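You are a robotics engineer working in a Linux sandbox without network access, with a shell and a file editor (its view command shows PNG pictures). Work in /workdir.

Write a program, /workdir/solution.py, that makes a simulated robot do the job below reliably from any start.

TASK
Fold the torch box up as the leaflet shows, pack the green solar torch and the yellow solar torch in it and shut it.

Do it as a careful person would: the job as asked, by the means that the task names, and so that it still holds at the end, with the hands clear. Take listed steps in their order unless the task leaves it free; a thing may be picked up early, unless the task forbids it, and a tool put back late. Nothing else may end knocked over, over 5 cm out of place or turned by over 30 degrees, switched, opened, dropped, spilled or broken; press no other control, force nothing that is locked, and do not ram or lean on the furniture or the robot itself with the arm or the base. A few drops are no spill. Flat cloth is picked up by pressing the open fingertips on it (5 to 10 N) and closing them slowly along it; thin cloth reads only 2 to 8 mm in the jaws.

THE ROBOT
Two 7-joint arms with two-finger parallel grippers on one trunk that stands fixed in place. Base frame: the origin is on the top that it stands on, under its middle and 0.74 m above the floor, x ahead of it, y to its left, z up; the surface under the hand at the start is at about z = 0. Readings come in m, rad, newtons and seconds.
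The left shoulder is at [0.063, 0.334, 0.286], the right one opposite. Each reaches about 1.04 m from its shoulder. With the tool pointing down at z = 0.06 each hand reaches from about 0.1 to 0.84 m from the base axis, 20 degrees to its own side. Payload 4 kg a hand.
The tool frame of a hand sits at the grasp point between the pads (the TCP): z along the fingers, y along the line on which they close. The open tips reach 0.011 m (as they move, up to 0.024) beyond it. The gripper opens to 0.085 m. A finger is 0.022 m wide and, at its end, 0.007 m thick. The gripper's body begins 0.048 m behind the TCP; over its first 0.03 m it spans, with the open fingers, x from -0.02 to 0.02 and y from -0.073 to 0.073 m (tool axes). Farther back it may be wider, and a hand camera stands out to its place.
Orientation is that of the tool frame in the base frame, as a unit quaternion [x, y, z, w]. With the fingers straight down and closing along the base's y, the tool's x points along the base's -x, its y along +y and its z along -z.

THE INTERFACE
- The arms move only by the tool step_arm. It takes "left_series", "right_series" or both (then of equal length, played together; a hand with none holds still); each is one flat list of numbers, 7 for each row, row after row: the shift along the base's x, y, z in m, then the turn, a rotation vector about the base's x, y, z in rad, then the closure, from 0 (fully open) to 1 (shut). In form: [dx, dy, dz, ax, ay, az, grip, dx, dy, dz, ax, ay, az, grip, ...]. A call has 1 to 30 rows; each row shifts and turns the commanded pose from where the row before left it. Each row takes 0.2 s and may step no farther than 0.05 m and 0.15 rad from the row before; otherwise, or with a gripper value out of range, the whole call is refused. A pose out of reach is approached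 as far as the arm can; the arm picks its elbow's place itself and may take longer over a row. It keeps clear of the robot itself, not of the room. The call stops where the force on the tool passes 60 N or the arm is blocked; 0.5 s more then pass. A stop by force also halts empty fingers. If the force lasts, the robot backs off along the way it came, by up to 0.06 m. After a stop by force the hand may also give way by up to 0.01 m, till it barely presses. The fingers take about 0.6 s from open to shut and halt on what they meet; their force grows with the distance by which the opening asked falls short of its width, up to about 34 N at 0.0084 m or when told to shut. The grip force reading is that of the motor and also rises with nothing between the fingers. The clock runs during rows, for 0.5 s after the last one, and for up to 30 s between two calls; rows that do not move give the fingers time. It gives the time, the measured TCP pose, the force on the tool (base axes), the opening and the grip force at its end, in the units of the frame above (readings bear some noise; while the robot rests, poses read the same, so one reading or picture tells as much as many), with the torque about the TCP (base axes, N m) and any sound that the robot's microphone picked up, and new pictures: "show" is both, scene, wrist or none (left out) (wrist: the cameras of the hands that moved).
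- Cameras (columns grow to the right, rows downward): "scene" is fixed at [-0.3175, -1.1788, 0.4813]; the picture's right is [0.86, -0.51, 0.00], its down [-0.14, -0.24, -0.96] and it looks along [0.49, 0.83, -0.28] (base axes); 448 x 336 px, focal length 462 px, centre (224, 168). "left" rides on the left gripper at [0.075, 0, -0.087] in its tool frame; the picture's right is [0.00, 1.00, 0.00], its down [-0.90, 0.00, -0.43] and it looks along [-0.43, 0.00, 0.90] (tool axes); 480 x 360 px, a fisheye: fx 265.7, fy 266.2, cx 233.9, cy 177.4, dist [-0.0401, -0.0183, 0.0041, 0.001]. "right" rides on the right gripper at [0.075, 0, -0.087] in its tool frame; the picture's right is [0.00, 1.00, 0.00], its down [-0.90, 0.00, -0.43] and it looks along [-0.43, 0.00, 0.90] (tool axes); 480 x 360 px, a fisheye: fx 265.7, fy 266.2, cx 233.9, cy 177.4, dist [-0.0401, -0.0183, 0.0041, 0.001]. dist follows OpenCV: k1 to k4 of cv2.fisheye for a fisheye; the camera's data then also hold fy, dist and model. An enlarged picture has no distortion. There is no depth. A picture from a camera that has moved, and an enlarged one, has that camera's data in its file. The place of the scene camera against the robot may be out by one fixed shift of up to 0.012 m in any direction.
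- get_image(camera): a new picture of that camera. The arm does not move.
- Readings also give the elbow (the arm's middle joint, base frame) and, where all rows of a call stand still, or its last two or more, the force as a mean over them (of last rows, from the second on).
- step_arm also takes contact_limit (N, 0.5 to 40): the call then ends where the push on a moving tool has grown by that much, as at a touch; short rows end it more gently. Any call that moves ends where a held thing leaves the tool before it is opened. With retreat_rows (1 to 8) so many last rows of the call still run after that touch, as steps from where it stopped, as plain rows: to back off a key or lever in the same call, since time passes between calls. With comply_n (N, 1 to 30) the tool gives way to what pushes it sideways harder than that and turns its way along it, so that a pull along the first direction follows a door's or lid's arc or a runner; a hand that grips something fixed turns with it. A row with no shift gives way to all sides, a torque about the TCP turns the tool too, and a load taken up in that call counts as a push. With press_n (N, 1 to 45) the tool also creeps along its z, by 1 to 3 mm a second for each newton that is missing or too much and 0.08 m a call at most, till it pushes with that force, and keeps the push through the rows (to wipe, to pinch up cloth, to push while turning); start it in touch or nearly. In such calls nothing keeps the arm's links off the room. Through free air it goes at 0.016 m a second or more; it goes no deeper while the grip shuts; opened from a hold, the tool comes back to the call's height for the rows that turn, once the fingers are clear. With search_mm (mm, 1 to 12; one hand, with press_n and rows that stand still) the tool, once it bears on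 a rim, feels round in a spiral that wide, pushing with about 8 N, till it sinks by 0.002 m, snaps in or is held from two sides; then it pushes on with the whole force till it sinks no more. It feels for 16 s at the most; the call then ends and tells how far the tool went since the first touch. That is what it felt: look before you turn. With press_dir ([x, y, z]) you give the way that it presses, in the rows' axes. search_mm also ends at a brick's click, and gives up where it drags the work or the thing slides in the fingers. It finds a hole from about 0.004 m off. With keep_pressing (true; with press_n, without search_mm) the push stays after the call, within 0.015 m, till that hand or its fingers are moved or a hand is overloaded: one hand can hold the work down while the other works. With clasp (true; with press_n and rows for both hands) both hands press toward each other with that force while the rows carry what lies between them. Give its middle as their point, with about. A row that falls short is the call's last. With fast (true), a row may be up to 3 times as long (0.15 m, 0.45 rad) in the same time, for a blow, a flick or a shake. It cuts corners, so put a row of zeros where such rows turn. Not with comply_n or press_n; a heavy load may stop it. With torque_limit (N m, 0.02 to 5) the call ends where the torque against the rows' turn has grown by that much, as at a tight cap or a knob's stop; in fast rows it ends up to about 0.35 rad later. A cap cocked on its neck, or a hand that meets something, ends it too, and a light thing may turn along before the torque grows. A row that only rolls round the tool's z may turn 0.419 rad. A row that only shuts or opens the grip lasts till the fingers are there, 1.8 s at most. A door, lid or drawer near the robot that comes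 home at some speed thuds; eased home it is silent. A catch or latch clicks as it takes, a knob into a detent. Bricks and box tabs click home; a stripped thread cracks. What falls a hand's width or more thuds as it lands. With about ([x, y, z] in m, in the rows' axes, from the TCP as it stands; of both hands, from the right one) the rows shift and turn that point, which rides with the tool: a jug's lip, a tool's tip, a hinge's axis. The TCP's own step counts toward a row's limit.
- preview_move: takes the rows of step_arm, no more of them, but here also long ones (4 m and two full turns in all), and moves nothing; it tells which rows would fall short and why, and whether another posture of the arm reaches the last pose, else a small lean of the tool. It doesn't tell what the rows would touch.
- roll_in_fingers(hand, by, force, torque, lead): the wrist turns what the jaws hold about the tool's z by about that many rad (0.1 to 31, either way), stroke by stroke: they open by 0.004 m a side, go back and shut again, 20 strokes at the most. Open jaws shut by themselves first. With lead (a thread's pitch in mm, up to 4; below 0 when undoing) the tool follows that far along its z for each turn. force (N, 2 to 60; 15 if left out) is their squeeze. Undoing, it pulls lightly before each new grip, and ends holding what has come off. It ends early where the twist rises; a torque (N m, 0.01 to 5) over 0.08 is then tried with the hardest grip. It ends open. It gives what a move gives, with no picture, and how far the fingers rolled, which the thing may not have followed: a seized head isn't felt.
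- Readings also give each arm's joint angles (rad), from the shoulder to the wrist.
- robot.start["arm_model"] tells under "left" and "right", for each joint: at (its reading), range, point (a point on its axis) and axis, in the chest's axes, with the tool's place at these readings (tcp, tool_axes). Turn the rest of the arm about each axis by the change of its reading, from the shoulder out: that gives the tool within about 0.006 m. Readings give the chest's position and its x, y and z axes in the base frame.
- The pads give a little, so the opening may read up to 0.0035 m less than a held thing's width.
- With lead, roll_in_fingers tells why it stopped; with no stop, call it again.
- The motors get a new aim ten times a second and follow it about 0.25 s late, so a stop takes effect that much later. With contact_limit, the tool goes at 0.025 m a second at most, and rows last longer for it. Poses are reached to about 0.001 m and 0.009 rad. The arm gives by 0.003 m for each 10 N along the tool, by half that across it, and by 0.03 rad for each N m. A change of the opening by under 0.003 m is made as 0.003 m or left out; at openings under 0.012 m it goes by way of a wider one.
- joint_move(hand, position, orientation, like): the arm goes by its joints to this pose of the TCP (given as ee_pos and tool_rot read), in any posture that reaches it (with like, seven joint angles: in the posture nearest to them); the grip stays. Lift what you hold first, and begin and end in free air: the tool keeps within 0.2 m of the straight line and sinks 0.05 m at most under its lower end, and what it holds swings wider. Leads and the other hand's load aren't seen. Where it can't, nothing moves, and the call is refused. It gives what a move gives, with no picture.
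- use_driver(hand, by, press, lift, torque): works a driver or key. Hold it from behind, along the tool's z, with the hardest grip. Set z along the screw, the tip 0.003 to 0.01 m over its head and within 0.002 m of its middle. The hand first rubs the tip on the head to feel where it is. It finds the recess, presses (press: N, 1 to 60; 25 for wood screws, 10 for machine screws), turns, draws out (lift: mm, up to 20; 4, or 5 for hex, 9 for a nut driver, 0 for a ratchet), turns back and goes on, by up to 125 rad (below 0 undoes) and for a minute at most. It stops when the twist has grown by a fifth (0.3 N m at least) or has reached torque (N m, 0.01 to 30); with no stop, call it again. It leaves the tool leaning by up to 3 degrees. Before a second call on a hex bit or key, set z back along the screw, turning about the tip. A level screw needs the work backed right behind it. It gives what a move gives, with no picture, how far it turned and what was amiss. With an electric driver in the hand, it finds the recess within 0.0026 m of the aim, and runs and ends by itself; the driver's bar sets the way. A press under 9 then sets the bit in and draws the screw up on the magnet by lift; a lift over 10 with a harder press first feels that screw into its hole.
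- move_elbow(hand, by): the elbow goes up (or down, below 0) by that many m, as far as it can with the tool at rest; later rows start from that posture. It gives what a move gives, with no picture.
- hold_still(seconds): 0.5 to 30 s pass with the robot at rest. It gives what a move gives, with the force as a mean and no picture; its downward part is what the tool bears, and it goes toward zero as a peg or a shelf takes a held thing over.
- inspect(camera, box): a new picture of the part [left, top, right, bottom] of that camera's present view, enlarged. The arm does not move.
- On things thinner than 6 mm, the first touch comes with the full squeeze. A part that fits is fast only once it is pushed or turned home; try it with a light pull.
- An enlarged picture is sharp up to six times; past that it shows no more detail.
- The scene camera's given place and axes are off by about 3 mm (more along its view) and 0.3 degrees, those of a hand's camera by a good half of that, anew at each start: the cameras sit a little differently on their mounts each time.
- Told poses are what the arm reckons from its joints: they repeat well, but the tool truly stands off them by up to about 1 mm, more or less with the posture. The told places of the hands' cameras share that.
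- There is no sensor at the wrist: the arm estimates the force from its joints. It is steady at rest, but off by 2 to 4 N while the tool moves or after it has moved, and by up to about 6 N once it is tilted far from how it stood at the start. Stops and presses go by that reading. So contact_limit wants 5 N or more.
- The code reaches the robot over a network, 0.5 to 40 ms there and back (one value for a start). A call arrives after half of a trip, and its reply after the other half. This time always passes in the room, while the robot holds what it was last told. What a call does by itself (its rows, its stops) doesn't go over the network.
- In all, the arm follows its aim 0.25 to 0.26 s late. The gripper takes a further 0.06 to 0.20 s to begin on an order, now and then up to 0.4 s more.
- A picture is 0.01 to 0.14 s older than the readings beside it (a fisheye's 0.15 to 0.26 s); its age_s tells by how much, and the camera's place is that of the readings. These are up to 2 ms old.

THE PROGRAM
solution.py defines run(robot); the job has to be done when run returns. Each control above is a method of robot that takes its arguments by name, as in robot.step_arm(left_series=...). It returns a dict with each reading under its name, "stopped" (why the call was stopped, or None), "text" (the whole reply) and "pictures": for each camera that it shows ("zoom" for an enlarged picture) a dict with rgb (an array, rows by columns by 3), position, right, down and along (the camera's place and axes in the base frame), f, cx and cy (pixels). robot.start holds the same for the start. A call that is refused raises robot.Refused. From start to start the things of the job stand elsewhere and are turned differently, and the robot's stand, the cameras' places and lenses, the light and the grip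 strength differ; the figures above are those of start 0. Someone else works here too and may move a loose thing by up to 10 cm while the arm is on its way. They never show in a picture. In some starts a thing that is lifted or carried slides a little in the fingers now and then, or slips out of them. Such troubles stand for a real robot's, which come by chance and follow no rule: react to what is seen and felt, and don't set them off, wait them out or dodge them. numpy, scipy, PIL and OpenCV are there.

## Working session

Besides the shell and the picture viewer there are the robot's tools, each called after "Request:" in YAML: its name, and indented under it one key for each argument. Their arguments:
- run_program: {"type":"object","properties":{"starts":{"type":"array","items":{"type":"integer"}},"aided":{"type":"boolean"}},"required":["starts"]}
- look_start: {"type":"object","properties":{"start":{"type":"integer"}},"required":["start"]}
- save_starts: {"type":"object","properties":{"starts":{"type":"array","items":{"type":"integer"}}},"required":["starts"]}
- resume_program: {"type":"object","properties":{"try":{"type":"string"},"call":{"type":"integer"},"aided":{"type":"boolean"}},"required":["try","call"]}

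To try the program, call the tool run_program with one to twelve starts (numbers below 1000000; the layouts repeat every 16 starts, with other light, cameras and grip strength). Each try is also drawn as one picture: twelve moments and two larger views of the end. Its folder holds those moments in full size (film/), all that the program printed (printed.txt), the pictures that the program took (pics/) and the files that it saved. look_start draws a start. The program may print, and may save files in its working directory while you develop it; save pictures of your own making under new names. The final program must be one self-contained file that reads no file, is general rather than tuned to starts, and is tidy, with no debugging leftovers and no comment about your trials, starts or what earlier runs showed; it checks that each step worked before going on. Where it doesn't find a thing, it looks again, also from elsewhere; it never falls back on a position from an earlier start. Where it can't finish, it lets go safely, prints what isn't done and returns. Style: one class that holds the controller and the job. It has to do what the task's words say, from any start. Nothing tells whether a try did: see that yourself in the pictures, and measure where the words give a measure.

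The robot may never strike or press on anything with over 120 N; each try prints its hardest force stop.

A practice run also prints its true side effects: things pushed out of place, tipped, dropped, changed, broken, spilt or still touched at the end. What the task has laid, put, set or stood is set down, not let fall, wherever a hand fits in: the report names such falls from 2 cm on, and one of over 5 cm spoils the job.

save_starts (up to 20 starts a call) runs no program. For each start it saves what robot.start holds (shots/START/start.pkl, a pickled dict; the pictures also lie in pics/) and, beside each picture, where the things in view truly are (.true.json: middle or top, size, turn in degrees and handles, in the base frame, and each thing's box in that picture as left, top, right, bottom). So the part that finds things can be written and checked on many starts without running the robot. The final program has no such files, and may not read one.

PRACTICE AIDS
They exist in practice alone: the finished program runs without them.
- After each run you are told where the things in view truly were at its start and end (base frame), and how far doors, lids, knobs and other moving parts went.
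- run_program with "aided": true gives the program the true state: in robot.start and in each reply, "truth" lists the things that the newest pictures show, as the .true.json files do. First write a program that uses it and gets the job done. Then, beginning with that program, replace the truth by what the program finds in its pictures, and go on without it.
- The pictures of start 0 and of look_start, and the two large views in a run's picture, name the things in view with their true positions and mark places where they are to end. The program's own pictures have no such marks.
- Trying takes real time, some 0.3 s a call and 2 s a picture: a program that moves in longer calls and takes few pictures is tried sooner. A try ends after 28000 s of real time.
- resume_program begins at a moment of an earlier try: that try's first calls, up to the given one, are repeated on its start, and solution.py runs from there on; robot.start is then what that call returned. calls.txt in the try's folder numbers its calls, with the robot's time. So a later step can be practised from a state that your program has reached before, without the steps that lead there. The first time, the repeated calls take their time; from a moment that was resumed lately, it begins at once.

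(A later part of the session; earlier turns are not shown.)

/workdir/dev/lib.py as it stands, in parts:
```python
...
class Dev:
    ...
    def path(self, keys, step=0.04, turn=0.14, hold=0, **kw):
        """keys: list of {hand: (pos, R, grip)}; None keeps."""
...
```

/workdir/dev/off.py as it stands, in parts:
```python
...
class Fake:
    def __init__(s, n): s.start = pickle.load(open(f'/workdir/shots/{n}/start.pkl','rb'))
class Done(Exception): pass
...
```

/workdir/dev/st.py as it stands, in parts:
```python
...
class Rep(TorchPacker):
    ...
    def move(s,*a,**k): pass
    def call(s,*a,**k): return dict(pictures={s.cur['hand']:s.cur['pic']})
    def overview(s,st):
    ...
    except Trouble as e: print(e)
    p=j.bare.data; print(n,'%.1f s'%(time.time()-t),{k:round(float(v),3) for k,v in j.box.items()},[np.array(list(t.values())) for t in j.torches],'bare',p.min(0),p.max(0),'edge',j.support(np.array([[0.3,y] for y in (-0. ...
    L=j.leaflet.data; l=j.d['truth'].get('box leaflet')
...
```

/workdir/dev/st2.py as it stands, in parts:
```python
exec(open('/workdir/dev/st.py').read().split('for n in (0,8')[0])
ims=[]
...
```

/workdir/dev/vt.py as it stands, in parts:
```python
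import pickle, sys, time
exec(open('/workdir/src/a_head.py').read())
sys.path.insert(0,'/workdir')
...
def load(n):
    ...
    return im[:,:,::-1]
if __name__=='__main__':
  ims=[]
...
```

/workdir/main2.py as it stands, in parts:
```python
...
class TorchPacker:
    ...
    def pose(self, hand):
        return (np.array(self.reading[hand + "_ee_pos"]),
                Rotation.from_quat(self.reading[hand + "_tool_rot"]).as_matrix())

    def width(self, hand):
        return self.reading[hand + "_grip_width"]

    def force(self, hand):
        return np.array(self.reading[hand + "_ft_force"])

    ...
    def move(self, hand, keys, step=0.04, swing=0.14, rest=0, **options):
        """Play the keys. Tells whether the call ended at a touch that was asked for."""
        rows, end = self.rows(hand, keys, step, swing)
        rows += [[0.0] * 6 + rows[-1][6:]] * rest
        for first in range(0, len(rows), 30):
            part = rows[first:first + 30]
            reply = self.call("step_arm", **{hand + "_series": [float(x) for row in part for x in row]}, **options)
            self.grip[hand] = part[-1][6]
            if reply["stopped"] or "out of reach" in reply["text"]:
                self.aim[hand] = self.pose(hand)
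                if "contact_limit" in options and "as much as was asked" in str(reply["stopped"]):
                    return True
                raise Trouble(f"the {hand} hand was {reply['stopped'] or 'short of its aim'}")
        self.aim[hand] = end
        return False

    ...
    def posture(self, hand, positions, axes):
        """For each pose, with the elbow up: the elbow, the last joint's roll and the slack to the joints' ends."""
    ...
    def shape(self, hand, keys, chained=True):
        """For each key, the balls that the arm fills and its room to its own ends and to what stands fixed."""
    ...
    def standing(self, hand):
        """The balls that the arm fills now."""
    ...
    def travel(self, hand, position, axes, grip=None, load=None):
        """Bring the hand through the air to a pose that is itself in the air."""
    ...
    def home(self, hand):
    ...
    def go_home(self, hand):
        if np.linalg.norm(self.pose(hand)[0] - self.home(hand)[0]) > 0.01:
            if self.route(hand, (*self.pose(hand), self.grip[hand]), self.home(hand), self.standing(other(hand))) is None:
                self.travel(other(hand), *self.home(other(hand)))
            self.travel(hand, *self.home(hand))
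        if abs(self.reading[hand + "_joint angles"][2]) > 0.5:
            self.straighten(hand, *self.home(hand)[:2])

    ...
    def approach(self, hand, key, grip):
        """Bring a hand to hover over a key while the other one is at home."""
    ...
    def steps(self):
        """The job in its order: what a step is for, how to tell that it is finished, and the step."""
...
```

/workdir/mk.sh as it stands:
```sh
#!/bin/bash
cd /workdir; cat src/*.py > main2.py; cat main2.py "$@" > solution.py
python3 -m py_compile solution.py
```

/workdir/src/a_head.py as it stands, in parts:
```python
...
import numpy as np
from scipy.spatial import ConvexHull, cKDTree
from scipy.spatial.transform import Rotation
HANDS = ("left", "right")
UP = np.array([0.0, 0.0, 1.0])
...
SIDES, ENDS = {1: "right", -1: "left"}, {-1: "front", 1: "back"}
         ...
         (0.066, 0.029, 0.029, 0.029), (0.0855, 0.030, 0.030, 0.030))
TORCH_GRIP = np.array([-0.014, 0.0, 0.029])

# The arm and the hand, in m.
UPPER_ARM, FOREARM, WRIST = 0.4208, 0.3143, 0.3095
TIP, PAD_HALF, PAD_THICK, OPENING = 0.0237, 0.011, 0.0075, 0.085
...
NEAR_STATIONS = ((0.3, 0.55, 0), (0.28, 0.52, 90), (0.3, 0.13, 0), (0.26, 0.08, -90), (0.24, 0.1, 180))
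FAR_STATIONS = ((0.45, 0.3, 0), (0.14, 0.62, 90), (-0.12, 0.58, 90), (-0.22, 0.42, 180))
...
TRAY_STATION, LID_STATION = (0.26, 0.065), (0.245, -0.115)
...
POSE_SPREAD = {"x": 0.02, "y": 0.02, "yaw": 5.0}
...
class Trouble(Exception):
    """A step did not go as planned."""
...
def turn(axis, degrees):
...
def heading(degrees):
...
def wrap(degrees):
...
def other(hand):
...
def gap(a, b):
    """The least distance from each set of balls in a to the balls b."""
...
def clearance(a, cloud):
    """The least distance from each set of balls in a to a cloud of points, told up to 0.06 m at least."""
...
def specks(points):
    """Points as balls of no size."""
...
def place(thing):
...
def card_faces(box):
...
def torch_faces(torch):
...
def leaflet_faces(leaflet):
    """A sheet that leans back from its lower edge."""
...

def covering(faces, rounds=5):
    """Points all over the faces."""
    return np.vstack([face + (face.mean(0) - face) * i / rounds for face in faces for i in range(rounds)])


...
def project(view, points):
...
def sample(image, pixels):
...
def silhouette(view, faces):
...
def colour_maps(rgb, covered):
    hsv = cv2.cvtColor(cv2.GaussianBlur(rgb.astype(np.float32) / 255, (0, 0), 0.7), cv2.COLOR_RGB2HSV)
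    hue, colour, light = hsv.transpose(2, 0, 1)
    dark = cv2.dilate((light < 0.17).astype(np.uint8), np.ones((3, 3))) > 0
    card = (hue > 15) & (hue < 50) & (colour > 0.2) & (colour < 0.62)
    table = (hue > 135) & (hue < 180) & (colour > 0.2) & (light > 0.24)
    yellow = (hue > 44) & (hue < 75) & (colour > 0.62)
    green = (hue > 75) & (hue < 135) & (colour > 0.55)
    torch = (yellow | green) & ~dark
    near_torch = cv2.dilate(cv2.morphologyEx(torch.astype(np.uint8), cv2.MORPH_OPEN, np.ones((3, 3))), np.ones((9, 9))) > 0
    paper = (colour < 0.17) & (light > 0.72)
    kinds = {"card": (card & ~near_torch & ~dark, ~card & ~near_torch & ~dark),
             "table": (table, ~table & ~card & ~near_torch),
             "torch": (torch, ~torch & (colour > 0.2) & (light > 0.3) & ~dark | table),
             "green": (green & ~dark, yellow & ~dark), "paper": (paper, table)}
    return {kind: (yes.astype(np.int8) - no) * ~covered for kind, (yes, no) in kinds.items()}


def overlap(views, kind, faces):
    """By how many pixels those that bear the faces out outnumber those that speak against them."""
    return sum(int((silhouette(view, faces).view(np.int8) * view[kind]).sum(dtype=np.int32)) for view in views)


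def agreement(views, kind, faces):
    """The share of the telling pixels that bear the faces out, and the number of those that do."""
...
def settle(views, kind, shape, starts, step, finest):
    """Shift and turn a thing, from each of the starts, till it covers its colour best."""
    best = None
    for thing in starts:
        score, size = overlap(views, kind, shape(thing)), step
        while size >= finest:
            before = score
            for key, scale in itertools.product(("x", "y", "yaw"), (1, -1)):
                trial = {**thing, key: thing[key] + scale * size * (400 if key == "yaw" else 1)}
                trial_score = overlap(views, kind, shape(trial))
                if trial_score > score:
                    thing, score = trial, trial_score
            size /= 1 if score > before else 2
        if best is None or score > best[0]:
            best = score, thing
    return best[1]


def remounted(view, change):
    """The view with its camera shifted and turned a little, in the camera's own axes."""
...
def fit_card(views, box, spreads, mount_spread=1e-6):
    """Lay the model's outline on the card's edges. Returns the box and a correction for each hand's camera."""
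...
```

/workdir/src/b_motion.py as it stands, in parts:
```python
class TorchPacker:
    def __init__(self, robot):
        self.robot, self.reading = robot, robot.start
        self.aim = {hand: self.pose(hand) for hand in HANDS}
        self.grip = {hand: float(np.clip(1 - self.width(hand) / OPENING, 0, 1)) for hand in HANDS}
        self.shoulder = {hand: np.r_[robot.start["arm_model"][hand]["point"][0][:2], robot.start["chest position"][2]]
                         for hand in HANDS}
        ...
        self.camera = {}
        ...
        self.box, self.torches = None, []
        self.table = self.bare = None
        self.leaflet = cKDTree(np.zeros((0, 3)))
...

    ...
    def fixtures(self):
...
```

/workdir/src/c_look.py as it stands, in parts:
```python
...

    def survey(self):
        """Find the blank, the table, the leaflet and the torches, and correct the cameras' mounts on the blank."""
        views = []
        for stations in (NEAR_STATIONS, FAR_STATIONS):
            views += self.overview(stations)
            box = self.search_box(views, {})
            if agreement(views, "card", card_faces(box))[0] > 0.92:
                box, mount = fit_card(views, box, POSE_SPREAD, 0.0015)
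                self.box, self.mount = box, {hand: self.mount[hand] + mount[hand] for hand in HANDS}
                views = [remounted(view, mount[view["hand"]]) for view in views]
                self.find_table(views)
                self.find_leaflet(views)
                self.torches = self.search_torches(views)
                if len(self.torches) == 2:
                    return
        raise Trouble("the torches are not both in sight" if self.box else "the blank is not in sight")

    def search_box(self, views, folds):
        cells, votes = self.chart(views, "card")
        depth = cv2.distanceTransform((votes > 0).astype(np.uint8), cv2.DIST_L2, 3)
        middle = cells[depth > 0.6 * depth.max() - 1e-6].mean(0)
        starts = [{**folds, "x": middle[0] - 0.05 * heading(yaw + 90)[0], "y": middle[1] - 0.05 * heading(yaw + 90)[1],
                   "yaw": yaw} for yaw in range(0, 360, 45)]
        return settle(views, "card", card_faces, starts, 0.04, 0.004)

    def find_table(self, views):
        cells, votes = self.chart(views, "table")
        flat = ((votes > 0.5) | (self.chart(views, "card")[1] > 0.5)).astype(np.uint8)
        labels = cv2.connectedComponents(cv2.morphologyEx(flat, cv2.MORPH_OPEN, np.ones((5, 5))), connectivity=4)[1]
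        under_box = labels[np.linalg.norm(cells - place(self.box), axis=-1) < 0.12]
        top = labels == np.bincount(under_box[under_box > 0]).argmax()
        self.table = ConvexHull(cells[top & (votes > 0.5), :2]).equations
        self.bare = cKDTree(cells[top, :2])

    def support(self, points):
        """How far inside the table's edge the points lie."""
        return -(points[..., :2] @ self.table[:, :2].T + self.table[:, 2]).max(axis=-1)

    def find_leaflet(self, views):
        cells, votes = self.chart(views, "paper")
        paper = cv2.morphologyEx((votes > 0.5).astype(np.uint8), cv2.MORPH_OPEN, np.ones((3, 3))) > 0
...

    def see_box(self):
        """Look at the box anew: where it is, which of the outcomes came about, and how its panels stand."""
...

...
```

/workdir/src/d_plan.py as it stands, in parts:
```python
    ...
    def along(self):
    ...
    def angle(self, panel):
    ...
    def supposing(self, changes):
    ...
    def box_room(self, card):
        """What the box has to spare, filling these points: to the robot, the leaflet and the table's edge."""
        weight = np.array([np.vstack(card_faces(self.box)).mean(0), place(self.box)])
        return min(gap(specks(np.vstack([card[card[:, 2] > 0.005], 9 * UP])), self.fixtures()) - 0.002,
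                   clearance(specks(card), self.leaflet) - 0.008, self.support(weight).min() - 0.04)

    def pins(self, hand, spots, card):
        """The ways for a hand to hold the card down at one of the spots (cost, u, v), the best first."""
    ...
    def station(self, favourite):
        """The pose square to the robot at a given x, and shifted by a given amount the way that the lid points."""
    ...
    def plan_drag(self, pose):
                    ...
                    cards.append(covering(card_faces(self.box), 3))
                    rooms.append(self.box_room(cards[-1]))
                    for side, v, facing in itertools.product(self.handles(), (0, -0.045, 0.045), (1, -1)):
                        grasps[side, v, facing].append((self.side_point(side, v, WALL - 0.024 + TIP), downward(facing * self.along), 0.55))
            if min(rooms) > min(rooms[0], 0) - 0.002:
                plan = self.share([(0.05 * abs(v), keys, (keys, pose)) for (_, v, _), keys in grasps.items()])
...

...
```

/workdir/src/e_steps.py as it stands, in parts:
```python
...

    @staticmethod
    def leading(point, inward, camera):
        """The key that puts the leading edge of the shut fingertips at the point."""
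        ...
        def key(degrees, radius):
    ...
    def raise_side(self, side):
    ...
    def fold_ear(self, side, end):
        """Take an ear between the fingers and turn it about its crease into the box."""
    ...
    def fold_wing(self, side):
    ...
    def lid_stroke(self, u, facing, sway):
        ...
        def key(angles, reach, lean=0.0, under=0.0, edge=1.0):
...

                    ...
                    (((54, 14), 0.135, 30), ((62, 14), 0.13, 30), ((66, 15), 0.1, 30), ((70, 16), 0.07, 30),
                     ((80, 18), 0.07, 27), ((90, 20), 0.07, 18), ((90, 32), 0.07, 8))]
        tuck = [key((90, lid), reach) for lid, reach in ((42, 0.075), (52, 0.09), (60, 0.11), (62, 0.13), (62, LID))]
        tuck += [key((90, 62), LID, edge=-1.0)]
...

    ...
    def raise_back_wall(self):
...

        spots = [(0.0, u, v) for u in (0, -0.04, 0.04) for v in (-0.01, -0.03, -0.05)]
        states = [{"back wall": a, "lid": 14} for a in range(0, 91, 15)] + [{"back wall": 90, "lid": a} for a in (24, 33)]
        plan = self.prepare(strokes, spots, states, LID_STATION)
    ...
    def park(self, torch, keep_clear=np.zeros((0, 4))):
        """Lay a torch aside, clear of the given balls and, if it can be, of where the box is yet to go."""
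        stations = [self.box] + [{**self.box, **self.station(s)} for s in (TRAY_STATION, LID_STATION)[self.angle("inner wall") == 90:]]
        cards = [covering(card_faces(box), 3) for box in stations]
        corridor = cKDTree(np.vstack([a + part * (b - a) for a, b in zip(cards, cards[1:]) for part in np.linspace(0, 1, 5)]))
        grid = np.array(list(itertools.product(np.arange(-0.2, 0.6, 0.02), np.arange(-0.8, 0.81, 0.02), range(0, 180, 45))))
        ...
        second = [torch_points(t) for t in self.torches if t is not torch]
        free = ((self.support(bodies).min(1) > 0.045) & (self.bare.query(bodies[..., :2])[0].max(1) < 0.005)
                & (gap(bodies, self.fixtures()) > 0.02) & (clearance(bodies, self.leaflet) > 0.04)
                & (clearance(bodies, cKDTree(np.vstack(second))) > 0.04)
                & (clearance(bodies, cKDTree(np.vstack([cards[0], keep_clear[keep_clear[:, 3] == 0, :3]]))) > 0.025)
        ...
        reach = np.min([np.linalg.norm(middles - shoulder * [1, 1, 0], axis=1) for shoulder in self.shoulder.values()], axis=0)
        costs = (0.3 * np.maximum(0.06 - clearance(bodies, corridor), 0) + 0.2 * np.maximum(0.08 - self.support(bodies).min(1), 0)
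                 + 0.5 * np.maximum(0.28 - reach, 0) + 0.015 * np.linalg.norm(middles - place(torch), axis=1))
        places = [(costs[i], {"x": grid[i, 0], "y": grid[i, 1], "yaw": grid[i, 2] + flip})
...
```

View /workdir/a.png

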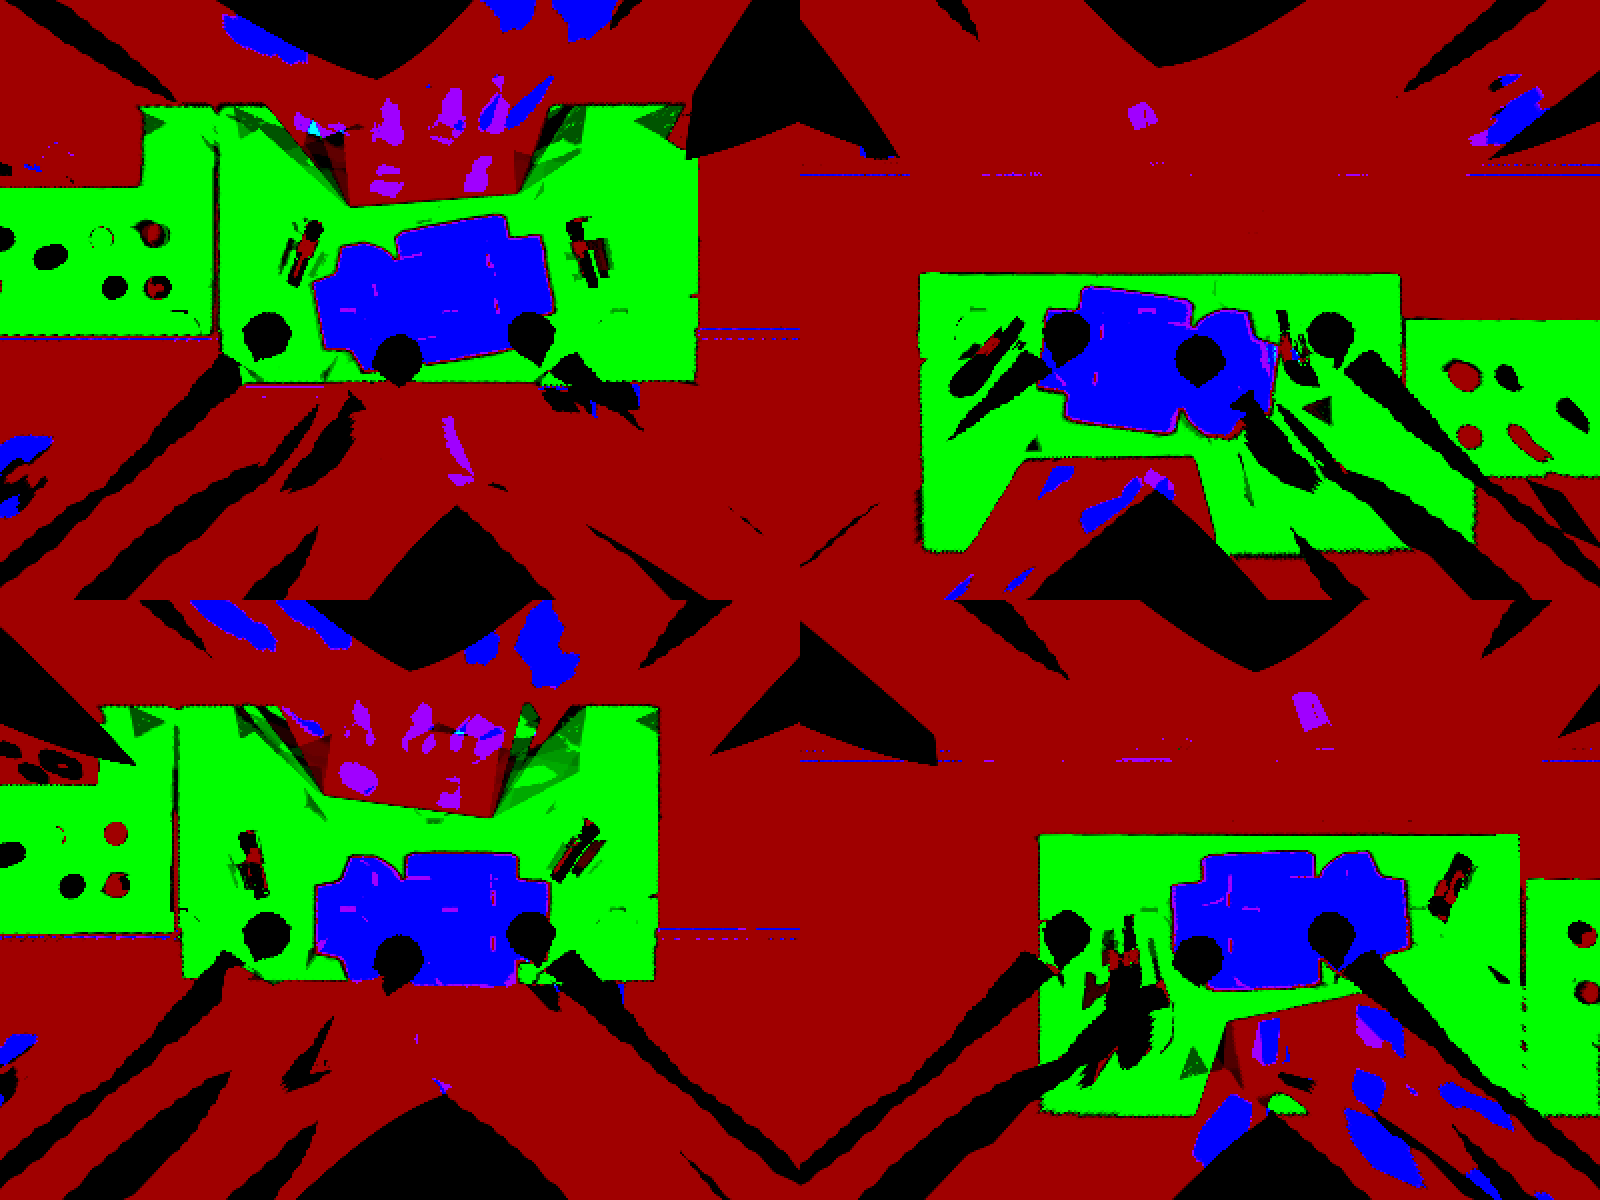

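```bash
cd /workdir; python3 - <<'E'
s=open('src/a_head.py').read()
s=s.replace('from scipy.spatial import ConvexHull, cKDTree','from scipy.spatial import cKDTree')
s=s.replace('''TORCH_GRIP = np.array([-0.014, 0.0, 0.029])
''','''TORCH_GRIP = np.array([-0.014, 0.0, 0.029])
TABLE_HALF = np.array([0.349, 0.599])
''')
s=s.replace('''def covering(''','''def table_faces(table):
    return [np.array([(1, 1, 0), (1, -1, 0), (-1, -1, 0), (-1, 1, 0)]) * [*TABLE_HALF, 0] @ turn(UP, table["yaw"]).T + place(table)]


def covering(''')
s=s.replace('"table": (table, ~table & ~card & ~near_torch),','"table": (table, ~table & ~card & ~near_torch & ~paper),')
s=s.replace('''def overlap(''','''def charted(views):
    """What most of the views show at each point of the table's plane, as a view from far overhead."""
    cells = np.mgrid[-0.7:0.9:0.004, -1:1:0.004, 0:1][..., 0].transpose(1, 2, 0)
    pixels = [project(view, cells) for view in views]
    chart = {"cells": cells, "position": np.array([0, 0, 100.0]), "axes": np.array([[0, 1, 0], [1, 0, 0], [0, 0, -1.0]]),
             "centre": np.array([1, 0.7]) / 0.004, "focal": 100 / 0.004, "dist": []}
    for kind in ("card", "table", "torch", "paper"):
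        chart[kind] = np.clip(sum(sample(view[kind], p) for view, p in zip(views, pixels)).round(), -1, 1).astype(np.int8)
    return chart


def overlap(''')
s=s.replace('''    return best[1]
''','''    return {**best[1], "yaw": wrap(best[1]["yaw"])}
''')
open('src/a_head.py','w').write(s)
s=open('src/c_look.py').read()
a=s.index('    @staticmethod\n    def chart'); b=s.index('    def see_box')
s=s[:a]+'''    def survey(self):
        """Find the table, the blank, the leaflet and the torches, and correct the cameras' mounts on the blank."""
        views = []
        for stations in (NEAR_STATIONS, FAR_STATIONS):
            views += self.overview(stations)
            chart = charted(views)
            self.table = settle([chart], "table", table_faces, [{"x": 0, "y": 0, "yaw": yaw} for yaw in (0, 60, 120)], 0.08, 0.001)
            self.find_leaflet(chart, views)
            card = chart["cells"][(chart["card"] > 0) & (self.support(chart["cells"]) > 0)]
            x, y, _ = np.median(card, axis=0) if len(card) else np.zeros(3)
            box = settle([chart], "card", card_faces, [{"x": x, "y": y, "yaw": yaw} for yaw in range(0, 360, 30)], 0.04, 0.002)
            if agreement([chart], "card", card_faces(box))[0] > 0.92:
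                self.box, mount = fit_card(views, box, POSE_SPREAD, 0.0015)
                self.mount = {hand: self.mount[hand] + mount[hand] for hand in HANDS}
                views = [remounted(view, mount[view["hand"]]) for view in views]
                self.torches = self.search_torches(views)
                if len(self.torches) == 2:
                    return
        raise Trouble("the torches are not both in sight" if self.box else "the blank is not in sight")

    def support(self, points):
        """How far inside the table's edge the points lie."""
        return (TABLE_HALF - abs((points[..., :3] - place(self.table)) @ turn(UP, self.table["yaw"])[:, :2])).min(axis=-1)

    def find_leaflet(self, chart, views):
        paper = cv2.morphologyEx((chart["paper"] > 0).astype(np.uint8), cv2.MORPH_OPEN, np.ones((3, 3))) > 0
        points = chart["cells"][paper & (self.support(chart["cells"]) > 0.01)]
        if len(points) > 300:
            x, y, _ = np.median(points, axis=0)
            starts = [{"x": x, "y": y, "yaw": self.table["yaw"] + yaw} for yaw in range(0, 360, 90)]
            self.leaflet = cKDTree(covering(leaflet_faces(settle(views, "paper", leaflet_faces, starts, 0.04, 0.002)), 12))

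    def search_torches(self, views):
        """The torches that the views show on the table, at most two, the greener one first."""
        chart = charted(views)
        coloured = (chart["torch"] > 0) & (self.support(chart["cells"]) > -0.02)
        count, labels = cv2.connectedComponents(cv2.morphologyEx(coloured.astype(np.uint8), cv2.MORPH_CLOSE, np.ones((7, 7))))
        blobs = sorted((chart["cells"][labels == label] for label in range(1, count)), key=len, reverse=True)
        found = []
        for blob in [blob for blob in blobs if len(blob) > 40][:5] * 2:
            near = [view for view in views if (sample(view["torch"], project(view, blob[None, ::5] + 0.02 * UP)) > 0).any()]
            if len(found) < 2 and near:
                starts = [{"x": blob[:, 0].mean(), "y": blob[:, 1].mean(), "yaw": yaw} for yaw in range(0, 360, 60)]
                torch = settle(near, "torch", torch_faces, starts, 0.03, 0.003)
                share, pixels = agreement(near, "torch", torch_faces(torch))
                if share > 0.75 and pixels > 500:
                    found.append((-overlap(near, "green", torch_faces(torch)) / pixels, torch))
                    views = [{**view, "torch": np.where(silhouette(view, torch_faces(torch)), np.int8(-1), view["torch"])}
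                             for view in views]
        return [torch for _, torch in sorted(found, key=lambda pair: pair[0])]

'''+s[b:]
open('src/c_look.py','w').write(s)
s=open('src/b_motion.py').read()
s=s.replace("self.table = self.bare = None","self.table = None")
open('src/b_motion.py','w').write(s)
s=open('src/e_steps.py').read()
s=s.replace('''((self.support(bodies).min(1) > 0.045) & (self.bare.query(bodies[..., :2])[0].max(1) < 0.005)
                & (gap(bodies, self.fixtures()) > 0.02) & (clearance(bodies, self.leaflet) > 0.04)
                & (clearance(bodies, cKDTree(np.vstack(second))) > 0.04)''','''((self.support(bodies).min(1) > 0.04) & (gap(bodies, self.fixtures()) > 0.02)
                & (clearance(bodies, cKDTree(np.vstack([*second, self.leaflet.data * [1, 1, 0]]))) > 0.04)''')
open('src/e_steps.py','w').write(s)
s=open('dev/st.py').read()
s=s[:s.index("    p=j.bare")]+'''    print(n,'%.1f s'%(time.time()-t),np.array(list(j.box.values())),[np.array(list(t.values())) for t in j.torches],'table',np.array(list(j.table.values())))
    L=j.leaflet.data; l=j.d['truth'].get('box leaflet')
    if len(L): print('   leaflet',L[0],L[43])
    if l: q=np.array(l['centre'])-0.0965*heading(l['yaw']+90); print('   true',q-0.21*heading(l['yaw']),q+0.21*heading(l['yaw']))
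'''
open('dev/st.py','w').write(s)
E
./mk.sh; python3 dev/st.py
```

```text
0 6.0 s [ 0.174 -0.158 10.58 ] [array([  0.264,   0.235, -24.   ]), array([ 0.262, -0.455, 18.   ])] table [ 0.293 -0.107  0.   ]
   leaflet [0.379 0.122 0.   ] [ 0.416 -0.296  0.   ]
   true [0.378 0.122 0.133] [ 0.414 -0.297  0.133]
8 4.6 s [ -0.001   0.175 171.98 ] [array([   0.041,   -0.223, -169.5  ]), array([  0.038,   0.492, 141.   ])] table [-0.136  0.095  0.   ]
   leaflet [-0.251  0.013  0.   ] [-0.25   0.433  0.   ]
14 4.2 s [ 0.096 -0.157 -0.188] [array([ 0.235,  0.356, 15.   ]), array([  0.269,  -0.435, -33.   ])] table [ 0.293 -0.048  0.   ]
   leaflet [0.41  0.186 0.   ] [ 0.352 -0.23   0.   ]
   true [0.409 0.188 0.133] [ 0.35  -0.228  0.133]
23 4.8 s [   0.096   -0.154 -177.438] [array([  0.184,  -0.619, 153.   ]), array([   0.026,    0.171, -177.   ])] table [-0.04  -0.205  0.   ]
   leaflet [-0.075 -0.478  0.   ] [-0.163 -0.068  0.   ]
```

```bash
cd /workdir; python3 - <<'E'
s=open('src/a_head.py').read()
s=s.replace('''    return chart
''','''    chart["table"][chart["table"] < 0] = -5
    return chart
''')
open('src/a_head.py','w').write(s)
E
./mk.sh; python3 dev/st.py | grep table | sed 's/.*table/table/'
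cat > dev/sim.py <<'E'
"""kinematic dry run of the whole job: python3 dev/sim.py 0 1 2 ..."""
import pickle, sys, time
sys.path.insert(0,'/workdir')
import main2 as M
from main2 import *
np.set_printoptions(precision=3, suppress=True, linewidth=200)
M.settle=lambda views,kind,shape,starts,*a: dict(starts[0])
M.agreement=lambda *a:(1,1e5); M.overlap=lambda *a:0; M.fit_card=lambda v,b,*a:(b,None)
W=pickle.load(open('/workdir/dev/worlds.pkl','rb'))
class Sim(TorchPacker):
    verbose=0
    def __init__(s,n,change=None):
        class R: start=pickle.load(open(f'/workdir/shots/{n}/start.pkl','rb'))
        super().__init__(R); s.reading=dict(s.reading); w=pickle.loads(pickle.dumps(W[n])); s.log=[]; s.t=0; s.low=1; s.n=n
        for h in HANDS:
            p=R.start['pictures'][h]; pos,ax=s.pose(h)
            s.camera[h]=dict(position=(p['position']-pos)@ax,axes=ax.T@np.column_stack([p['right'],p['down'],p['along']]),centre=np.array([p['cx'],p['cy']]),focal=np.array([p['f'],p['fy']]),dist=list(p['dist']))
            s.put(h,*s.home(h)); s.aim[h]=s.pose(h); s.grip[h]=1.0
        s.box,s.torches=w['box'],w['torches']
        if w['leaflet']: s.leaflet=cKDTree(covering(leaflet_faces(w['leaflet']),12)); s.table=dict(x=0.29,y={0:-0.147,14:-0.048}.get(n,-0.08),yaw=0)
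        else: s.table=dict(x=w['x'][1]+0.008-0.349,y=s.box['y']-0.06,yaw=0)
        if change: change(s)
    def put(s,h,p,a,g):
        s.reading.update({h+'_ee_pos':p,h+'_tool_rot':Rotation.from_matrix(a).as_quat(),h+'_grip_width':max((1-g)*OPENING,0.04*isinstance(s.holding[h],tuple)),h+'_elbow':s.posture(h,p,a)[0],h+'_ft_force':[0,0,15],h+'_joint angles':[0]*7})
    def call(s,name,**a):
        if name=='step_arm':
            for h in HANDS:
                for r in np.reshape(a.get(h+'_series',[]),(-1,7)):
                    assert np.linalg.norm(r[:3])<=0.05 and np.linalg.norm(r[3:6])<=0.15
                    p,ax=s.pose(h); k=(p+r[:3],Rotation.from_rotvec(r[3:6]).as_matrix()@ax,r[6]); s.put(h,*k); s.t+=0.2
                    f,sl=s.shape(h,[k]); s.low=min(s.low,sl[0],gap(f[0],s.standing(other(h))))
            s.t+=0.5
        return dict(stopped=None,text='')
    def view(s,h): return dict(hand=h,axes=s.pose(h)[1]@s.camera[h]['axes'])
    def see_torches(s): pass
    def pry_up(s,h,approach,lift,release):
        s.travel(h,approach[0][0]+0.01*UP,*approach[0][1:]); s.move(h,approach+lift+release); return np.zeros(3)
    def drag(s,plan): super().drag(plan); s.log.append('DRAG(%.3f,%.3f,%.0f)'%(s.box['x'],s.box['y'],wrap(s.box['yaw'])))
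    def carry(s,t,plan,fl): super().carry(t,plan,fl); s.log.append('%s%s(%.2f,%.2f)l%d'%('PACK' if fl else 'PARK',plan.hand[0],t['x'],t['y'],plan.stroke[1]))
    def prepare(s,*a):
        p=super().prepare(*a); s.log.append('%s%.0f'%(p.hand[0].upper(),p.room*1000)); return p
    def go(s):
        t=time.time()
        try:
            for st in s.steps():
                t0=time.time(); s.low=1
                st[2]() 
                if s.low<0.003: s.log.append('LOW%.0f'%(s.low*1000))
                if time.time()-t0>15: s.log.append('[%.0fs]'%(time.time()-t0))
        except Trouble as e: s.log.append('TROUBLE %s: %s'%(st[0],e))
        print(s.n,' '.join(s.log),'| sim %.0f s cpu %.0f s'%(s.t,time.time()-t),flush=True)
if __name__=='__main__':
    for n in sys.argv[1:]: Sim(int(n)).go()
E
export OMP_NUM_THREADS=1 OPENBLAS_NUM_THREADS=1; timeout 550 python3 dev/sim.py 12 2>&1 | tail -20
```

```text
table [ 0.292 -0.15   0.   ]
table [-0.14   0.094  0.   ]
table [ 0.28 -0.05  0.  ]
table [-0.04  -0.202  0.   ]
12 L30 L23 R29 DRAG(0.275,-0.065,-180) L17 L30 R25 PARKr(-0.10,-0.08)l0 L23 R30 R30 DRAG(0.245,0.115,-180) L30 DRAG(0.260,0.085,-180) R6 [33s] PACKr(0.26,0.10)l0 PACKr(0.26,0.04)l0 R30 | sim 594 s cpu 51 s
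```

```bash
cd /workdir; cat > dev/rooms.py <<'E'
exec(open('/workdir/dev/sim.py').read().split("if __name__")[0])
class Got(Exception): pass
SU=lambda s:{f'{SIDES[s]} side':92,f'{SIDES[s]} front ear':-30,f'{SIDES[s]} back ear':-30}
EARS={f'{a} {b} ear':87 for a in SIDES.values() for b in ENDS.values()}
TRAY={**SU(1),**SU(-1),**EARS,'front wall':90,'wall top':90,'inner wall':90}
def spec(j,name):
    f=j.far; W_=lambda s:{f'{SIDES[s]} wing':92}
    folds,fn={'far':({},lambda:j.raise_side(f)),'near':(SU(f),lambda:j.raise_side(-f)),
      'earfb':({**SU(1),**SU(-1)},lambda:j.fold_ear(f,1)),'earnb':({**SU(1),**SU(-1)},lambda:j.fold_ear(-f,1)),'earff':({**SU(1),**SU(-1)},lambda:j.fold_ear(f,-1)),'earnf':({**SU(1),**SU(-1)},lambda:j.fold_ear(-f,-1)),
      'front':({**SU(1),**SU(-1),**EARS},j.roll_front_wall),'flap':(TRAY,j.fold_flap),'wingf':({**TRAY,'flap':57},lambda:j.fold_wing(f)),'wingn':({**TRAY,'flap':57,**W_(f)},lambda:j.fold_wing(-f)),
      'back':({**TRAY,'flap':57,**W_(1),**W_(-1)},j.raise_back_wall),'shut':({**TRAY,'flap':57,**W_(1),**W_(-1),'back wall':35,'lid':7},j.shut_lid)}[name]
    j.box={**{k:j.box[k] for k in ('x','y','yaw')},**folds}
    def grab(*a): j.args=a; raise Got
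    j.prepare=grab
    try: fn()
    except Got: pass
    del j.prepare
    return j.args
def roomer(j,name):
    strokes,spots,states,fav=spec(j,name)
    local=np.vstack([covering(card_faces({**j.box,**st,'x':0,'y':0,'yaw':0})) for st in [{},*states]]); local=local[np.unique((local/0.006).round(),axis=0,return_index=True)[1]]
    def f(x,l,spin):
        pose=j.station((x,l)); pose['yaw']+=spin*-np.sign(j.along[1])
        with j.supposing(pose):
            card=local@turn(UP,j.box['yaw']).T+place(j.box)
            if j.box_room(card)<=0: return '  #'
            p=j.share(strokes(),spots,card); return '%s%2.0f'%(p.hand[0],p.room*1000) if p else '  .'
    return f
if __name__=='__main__':
    n=int(sys.argv[1]); ls=eval(sys.argv[3]); xs=eval(sys.argv[4]); spins=eval(sys.argv[5])
    for name in sys.argv[2].split(','):
        j=Sim(n); f=roomer(j,name); t=time.time()
        print(name,'lid-shift',ls,'spins (+ = lid outward)',spins)
        for x in xs: print(' x %.3f'%x,' | '.join(' '.join(f(x,l,sp) for l in ls) for sp in spins),flush=True)
        print('  %.0f s'%(time.time()-t))
E
export OMP_NUM_THREADS=1 OPENBLAS_NUM_THREADS=1; (timeout 550 python3 dev/rooms.py 12 wingn,wingf "[-.22,-.17,-.12,-.07,-.02]" "[.18,.21,.24,.27]" "[0,15,30]" > /tmp/a.txt &  timeout 550 python3 dev/rooms.py 12 near,front,back "[-.12,-.06,0,.06,.12]" "[.18,.21,.24,.27]" "[-15,0,15]" > /tmp/b.txt; wait); cat /tmp/a.txt /tmp/b.txt
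```

```text
wingn lid-shift [-0.22, -0.17, -0.12, -0.07, -0.02] spins (+ = lid outward) [0, 15, 30]
 x 0.180   #   # l10 l17   # |   . l30 l30 l21   . | l30 l29 l21   .   .
 x 0.210   . l 1 l29 l30 l 7 | r12 l30 l30 l21   . | l30 l29 l21   .   .
 x 0.240   . l 6 l30 l29 l 6 | l30 l30 l30 l21   . | r30 l29 l13   .   .
 x 0.270   . l18 l30 l28 l12 | r30 l30 l30 l21   . | r30 r29 l 8   .   .
  8 s
wingf lid-shift [-0.22, -0.17, -0.12, -0.07, -0.02] spins (+ = lid outward) [0, 15, 30]
 x 0.180   # r30 r30 l28   # |   .   .   .   .   . | l30 l30 l30 l30 r30
 x 0.210 r30 r30 r30 r30 l22 | l30 l30 r30 r30 r30 | l30 l30 l30 l30 r30
 x 0.240   .   .   .   .   . | l30 l30 l30 r30 r30 | l30 l30 l30 l30 l30
 x 0.270 l30 l30 r30 r30 r30 | l30 l30 l30 r30 r30 | l30 l30 l30 l30 l30
  5 s
near lid-shift [-0.12, -0.06, 0, 0.06, 0.12] spins (+ = lid outward) [-15, 0, 15]
 x 0.180   #   #   #   #   # |   #   #   #   #   # |   #   #   #   #   #
 x 0.210   #   #   #   # l15 |   #   #   #   #   # | r15   #   #   #   #
 x 0.240 r30   # r26   . l29 | r30 r29   . l29 l30 | r29   . l26   # l30
 x 0.270 r30 r30 r30 r 3 l28 | r30 r30   . l30 l30 | r28 l 3 l30 l30 l30
  5 s
front lid-shift [-0.12, -0.06, 0, 0.06, 0.12] spins (+ = lid outward) [-15, 0, 15]
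 x 0.180   .   . r 8 r14 r14 |   #   . r 3 r 2 r 2 |   #   .   #   #   #
 x 0.210   .   . l15 r14 l14 |   .   . r 2 r 2 l 5 |   #   .   .   .   #
 x 0.240 l22 l20 l20 l18 l18 |   .   .   . l 9 l18 |   #   .   .   .   .
 x 0.270 l30 l20 l22 l22 l22 |   .   . l 8 l23 l20 |   .   .   .   .   .
  20 s
back lid-shift [-0.12, -0.06, 0, 0.06, 0.12] spins (+ = lid outward) [-15, 0, 15]
 x 0.180   #   #   #   #   # |   .   .   #   #   # |   .   .   .   .   .
 x 0.210   #   .   #   #   # |   .   .   .   #   # |   .   .   . r 4   .
 x 0.240   .   .   #   #   # |   .   . r 6 r 6 r 5 |   .   .   . r 6 r 1
 x 0.270   .   .   #   #   # | r 6 r 6 r 6 r 6 r 6 |   .   . r 6 r 6 r 6
  12 s
```

```bash
cd /workdir; python3 - <<'E'
s=open('src/e_steps.py').read()
s=s.replace('''        stations = [self.box] + [{**self.box, **self.station(s)} for s in (TRAY_STATION, LID_STATION)[self.angle("inner wall") == 90:]]
        cards = [covering(card_faces(box), 3) for box in stations]
''','''        rolled = {"front wall": 90, "wall top": 90, "inner wall": 90}
        stations = [{}, self.station(TRAY_STATION), {**self.station(LID_STATION), **rolled}]
        cards = [covering(card_faces({**self.box, **station}), 3) for station in stations[::2 if self.angle("inner wall") == 90 else 1]]
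''')
s=s.replace("0.3 * np.maximum(0.06 - clearance(bodies, corridor), 0)","0.3 * np.maximum(0.08 - clearance(bodies, corridor), 0)")
s=s.replace("+ 0.5 * np.maximum(0.28 - reach, 0) + 0.015","+ 0.3 * np.maximum(0.28 - reach, 0) + 0.1 * np.maximum(0.15 - grid[:, 0], 0)\n                 + 0.015")
s=s.replace('''((80, 18), 0.07, 27), ((90, 20), 0.07, 18), ((90, 32), 0.07, 8))]
        tuck = [key((90, lid), reach) for lid, reach in ((42, 0.075),''','''((80, 18), 0.07, 27), ((90, 20), 0.07, 18))]
        tuck = [key((90, 32), 0.07, 8)]
        tuck += [key((90, lid), reach) for lid, reach in ((42, 0.075),''')
s=s.replace('''[{"back wall": 90, "lid": a} for a in (24, 33)]''','''[{"back wall": 90, "lid": 22}]''')
s=s.replace("for u in (0, -0.04, 0.04) for v in (-0.01, -0.03, -0.05)]","for u in (0, -0.04, 0.04) for v in (-0.005, -0.02, -0.035, -0.05)]")
open('src/e_steps.py','w').write(s)
s=open('dev/sim.py').read()
s=s.replace("        if change:","        if not w['leaflet']: s.leaflet=cKDTree(covering(leaflet_faces(dict(x=s.table['x']-0.09,y=s.table['y']-0.03,yaw=90)),12))\n        if change:")
open('dev/sim.py','w').write(s)
E
./mk.sh; export OMP_NUM_THREADS=1 OPENBLAS_NUM_THREADS=1; (timeout 570 python3 dev/sim.py 12 0 7 4 1 2 5 6 > /tmp/a.txt 2>&1 &  timeout 570 python3 dev/sim.py 14 3 9 10 11 13 15 > /tmp/b.txt 2>&1; wait); cat /tmp/a.txt /tmp/b.txt
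```

```text
12 L30 L23 R29 DRAG(0.275,-0.065,-180) L17 L30 R25 PARKl(0.32,0.36)l-15 L23 R30 R30 DRAG(0.245,0.115,-180) L30 R19 PACKr(0.24,0.13)l0 PACKl(0.24,0.07)l0 R30 | sim 593 s cpu 21 s
0 R29 PARKl(0.54,0.26)l15 DRAG(0.245,0.065,0) R30 L29 DRAG(0.245,0.035,0) R30 R27 L25 DRAG(0.260,0.065,0) R23 L30 L30 DRAG(0.245,-0.115,0) R26 L19 PACKl(0.24,-0.13)l0 PACKr(0.24,-0.07)l15 L30 | sim 625 s cpu 26 s
7 L26 DRAG(0.260,-0.065,-180) L29 R30 DRAG(0.275,-0.065,-180) L17 L30 R25 L23 R30 R30 DRAG(0.245,0.115,-180) L30 PARKr(0.16,-0.74)l0 DRAG(0.230,0.115,-180) R17 PACKr(0.23,0.13)l0 PACKr(0.23,0.07)l0 R30 | sim 628 s cpu 30 s
4 TROUBLE raise the left side: there is no place where the hands can do this | sim 0 s cpu 0 s
1 PARKr(0.30,-0.64)l0 R30 DRAG(0.260,-0.065,-180) L30 R30 DRAG(0.275,-0.065,-180) L17 L30 R25 L23 R30 R30 DRAG(0.245,0.115,-180) L30 R19 PACKr(0.24,0.13)l0 PACKr(0.24,0.07)l0 R30 | sim 602 s cpu 18 s
2 PARKr(0.16,-0.64)l-15 R30 PARKr(0.18,-0.74)l0 DRAG(0.260,-0.065,-180) L30 R30 DRAG(0.275,-0.065,-180) L17 L30 R25 L23 R30 R30 DRAG(0.245,0.115,-180) L30 R19 PACKr(0.24,0.13)l0 PACKr(0.24,0.07)l0 R30 | sim 641 s cpu 23 s
5 PARKr(0.16,-0.64)l15 R30 L20 DRAG(0.260,-0.065,-180) R30 DRAG(0.275,-0.065,-180) L17 L30 R25 L23 R26 R30 PARKr(0.22,-0.54)l0 DRAG(0.245,0.115,-180) L30 R19 PACKr(0.24,0.13)l0 PACKr(0.24,0.07)l0 R30 | sim 627 s cpu 24 s
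6 PARKr(0.14,-0.66)l0 R30 DRAG(0.260,-0.065,-180) L30 R30 DRAG(0.275,-0.065,-180) L17 L30 R25 L23 R30 R30 DRAG(0.245,0.115,-180) L30 R19 PACKr(0.24,0.13)l0 PACKr(0.24,0.07)l0 R30 | sim 602 s cpu 21 s
14 PARKr(0.32,-0.44)l15 L28 PARKl(0.50,0.42)l30 DRAG(0.230,0.065,0) R29 L30 DRAG(0.215,0.035,0) R24 R30 DRAG(0.245,0.035,0) L25 DRAG(0.245,0.095,0) R20 L30 L24 DRAG(0.230,-0.115,0) R28 L17 PACKl(0.23,-0.13)l0 PACKr(0.23,-0.07)l0 L30 | sim 669 s cpu 35 s
3 PARKr(0.32,-0.46)l30 R30 PARKr(0.52,0.18)l0 DRAG(0.260,0.065,0) R30 L30 DRAG(0.260,0.035,0) R30 R25 L30 R13 L30 L30 DRAG(0.245,-0.115,0) R30 L19 PACKl(0.24,-0.13)l0 PACKr(0.24,-0.07)l0 L30 | sim 624 s cpu 25 s
9 PARKr(0.26,-0.64)l0 R30 L28 R30 DRAG(0.275,-0.065,-180) L17 L30 R25 L23 R30 R30 DRAG(0.245,0.115,-180) L30 R19 PACKr(0.24,0.13)l0 PACKr(0.24,0.07)l0 R30 | sim 572 s cpu 19 s
10 TROUBLE raise the left side: there is no place where the hands can do this | sim 0 s cpu 0 s
11 TROUBLE raise the left side: there is no place where the hands can do this | sim 0 s cpu 0 s
13 PARKr(0.20,-0.68)l-15 R30 L29 DRAG(0.260,-0.065,-180) R30 DRAG(0.275,-0.065,-180) L17 L30 R25 L23 R30 PARKr(0.28,-0.52)l0 DRAG(0.245,0.115,-180) R30 L30 R19 PACKr(0.24,0.13)l0 PACKr(0.24,0.07)l0 R30 | sim 621 s cpu 23 s
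15 R30 PARKr(0.28,-0.60)l0 DRAG(0.260,-0.065,-180) L30 R30 DRAG(0.275,-0.065,-180) L17 L30 R25 L23 R30 R30 DRAG(0.245,0.115,-180) L30 R19 PACKr(0.24,0.13)l15 PACKr(0.24,0.07)l0 R30 | sim 598 s cpu 18 s
```

```bash
cd /workdir; python3 - <<'E'
s=open('src/d_plan.py').read()
s=s.replace('''        weight = np.array([np.vstack(card_faces(self.box)).mean(0), place(self.box)])
        return min(gap(specks(np.vstack([card[card[:, 2] > 0.005], 9 * UP])), self.fixtures()) - 0.002,
                   clearance(specks(card), self.leaflet) - 0.008, self.support(weight).min() - 0.04)
''','''        weight = np.array([np.vstack(card_faces(self.box)).mean(0), place(self.box)])
        standing = specks(card[card[:, 2] > 0.005])
        return min(gap(standing, self.fixtures()) - 0.002, clearance(standing, self.leaflet) - 0.008,
                   self.support(weight).min() - 0.035)
''')
s=s.replace("rooms.append(self.box_room(cards[-1]))","rooms.append([self.box_room(cards[-1]), clearance(specks(cards[-1]), self.leaflet) - 0.008])")
s=s.replace("if min(rooms) > min(rooms[0], 0) - 0.002:","if (np.min(rooms, axis=0) > np.minimum(rooms[0], 0) - 0.002).all():")
open('src/d_plan.py','w').write(s)
E
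./mk.sh; export OMP_NUM_THREADS=1 OPENBLAS_NUM_THREADS=1; (timeout 570 python3 dev/sim.py 4 10 11 > /tmp/a.txt 2>&1 &  timeout 570 python3 dev/rooms.py 12 earnb,earnf,earff "[-.03,0,.03,.06,.09,.12]" "[.225,.24,.255,.27]" "[-12,0]" > /tmp/b.txt 2>&1; wait); cat /tmp/a.txt /tmp/b.txt
```

```text
4 L26 PARKl(0.02,0.62)l0 DRAG(0.260,-0.065,-180) L30 R30 DRAG(0.275,-0.065,-180) L17 L30 R25 L23 R26 R30 DRAG(0.245,0.115,-180) L30 R19 PACKl(0.24,0.13)l0 PACKl(0.24,0.07)l-15 R30 | sim 598 s cpu 19 s
10 PARKr(0.16,-0.66)l0 R29 L17 PARKr(0.32,-0.64)l0 DRAG(0.260,-0.065,-180) R30 DRAG(0.275,-0.065,-180) L17 L30 R25 L23 R30 R30 DRAG(0.245,0.115,-180) L30 R19 PACKr(0.24,0.13)l0 PACKr(0.24,0.07)l0 R30 | sim 629 s cpu 20 s
11 R30 L22 DRAG(0.260,-0.065,-180) R30 DRAG(0.275,-0.065,-180) L17 L30 R25 L23 R30 PARKr(0.26,-0.66)l0 DRAG(0.245,0.115,-180) R30 L30 R19 PACKr(0.24,0.13)l0 PACKr(0.24,0.07)l0 R30 | sim 585 s cpu 18 s
earnb lid-shift [-0.03, 0, 0.03, 0.06, 0.09, 0.12] spins (+ = lid outward) [-12, 0]
 x 0.225   . l 7 l13 l21   .   . | l 9 l13 l30 l 5   .   .
 x 0.240   . l17 l26 l25   .   . | l23 l26 l30 l 8   .   .
 x 0.255   . l21 l30 l30 l 2   . | l30 l30 l30 l12   .   .
 x 0.270 l 8 l28 l30 l30 l 9   . | l30 l30 l30 l19   .   .
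  0 s
earnf lid-shift [-0.03, 0, 0.03, 0.06, 0.09, 0.12] spins (+ = lid outward) [-12, 0]
 x 0.225 r17 r20 r18 r17 r 8   . | r30 r13 r 9   .   .   .
 x 0.240 r22 r24 r26 r29 r19 r 8 | r30 r26 r23 r 1   .   .
 x 0.255 r26 r28 r30 r30 r30 r23 | r30 r30 r30 r12   . r 6
 x 0.270 r29 r30 r30 r30 r30 r30 | r30 r30 r30 r24 r14 r19
  0 s
earff lid-shift [-0.03, 0, 0.03, 0.06, 0.09, 0.12] spins (+ = lid outward) [-12, 0]
 x 0.225 l30 l30 l30 l30 l30 l30 | l30 l30 l30 l30 l30 l30
 x 0.240 l30 l30 l30 l30 l30 l30 | l30 l30 l30 l30 l30 l30
 x 0.255 l30 l30 l30 l30 l30 l30 | l30 l30 l30 l30 l30 l30
 x 0.270 l30 l30 l30 l30 l30 l30 | l30 l30 l30 l30 l30 l30
  0 s
```

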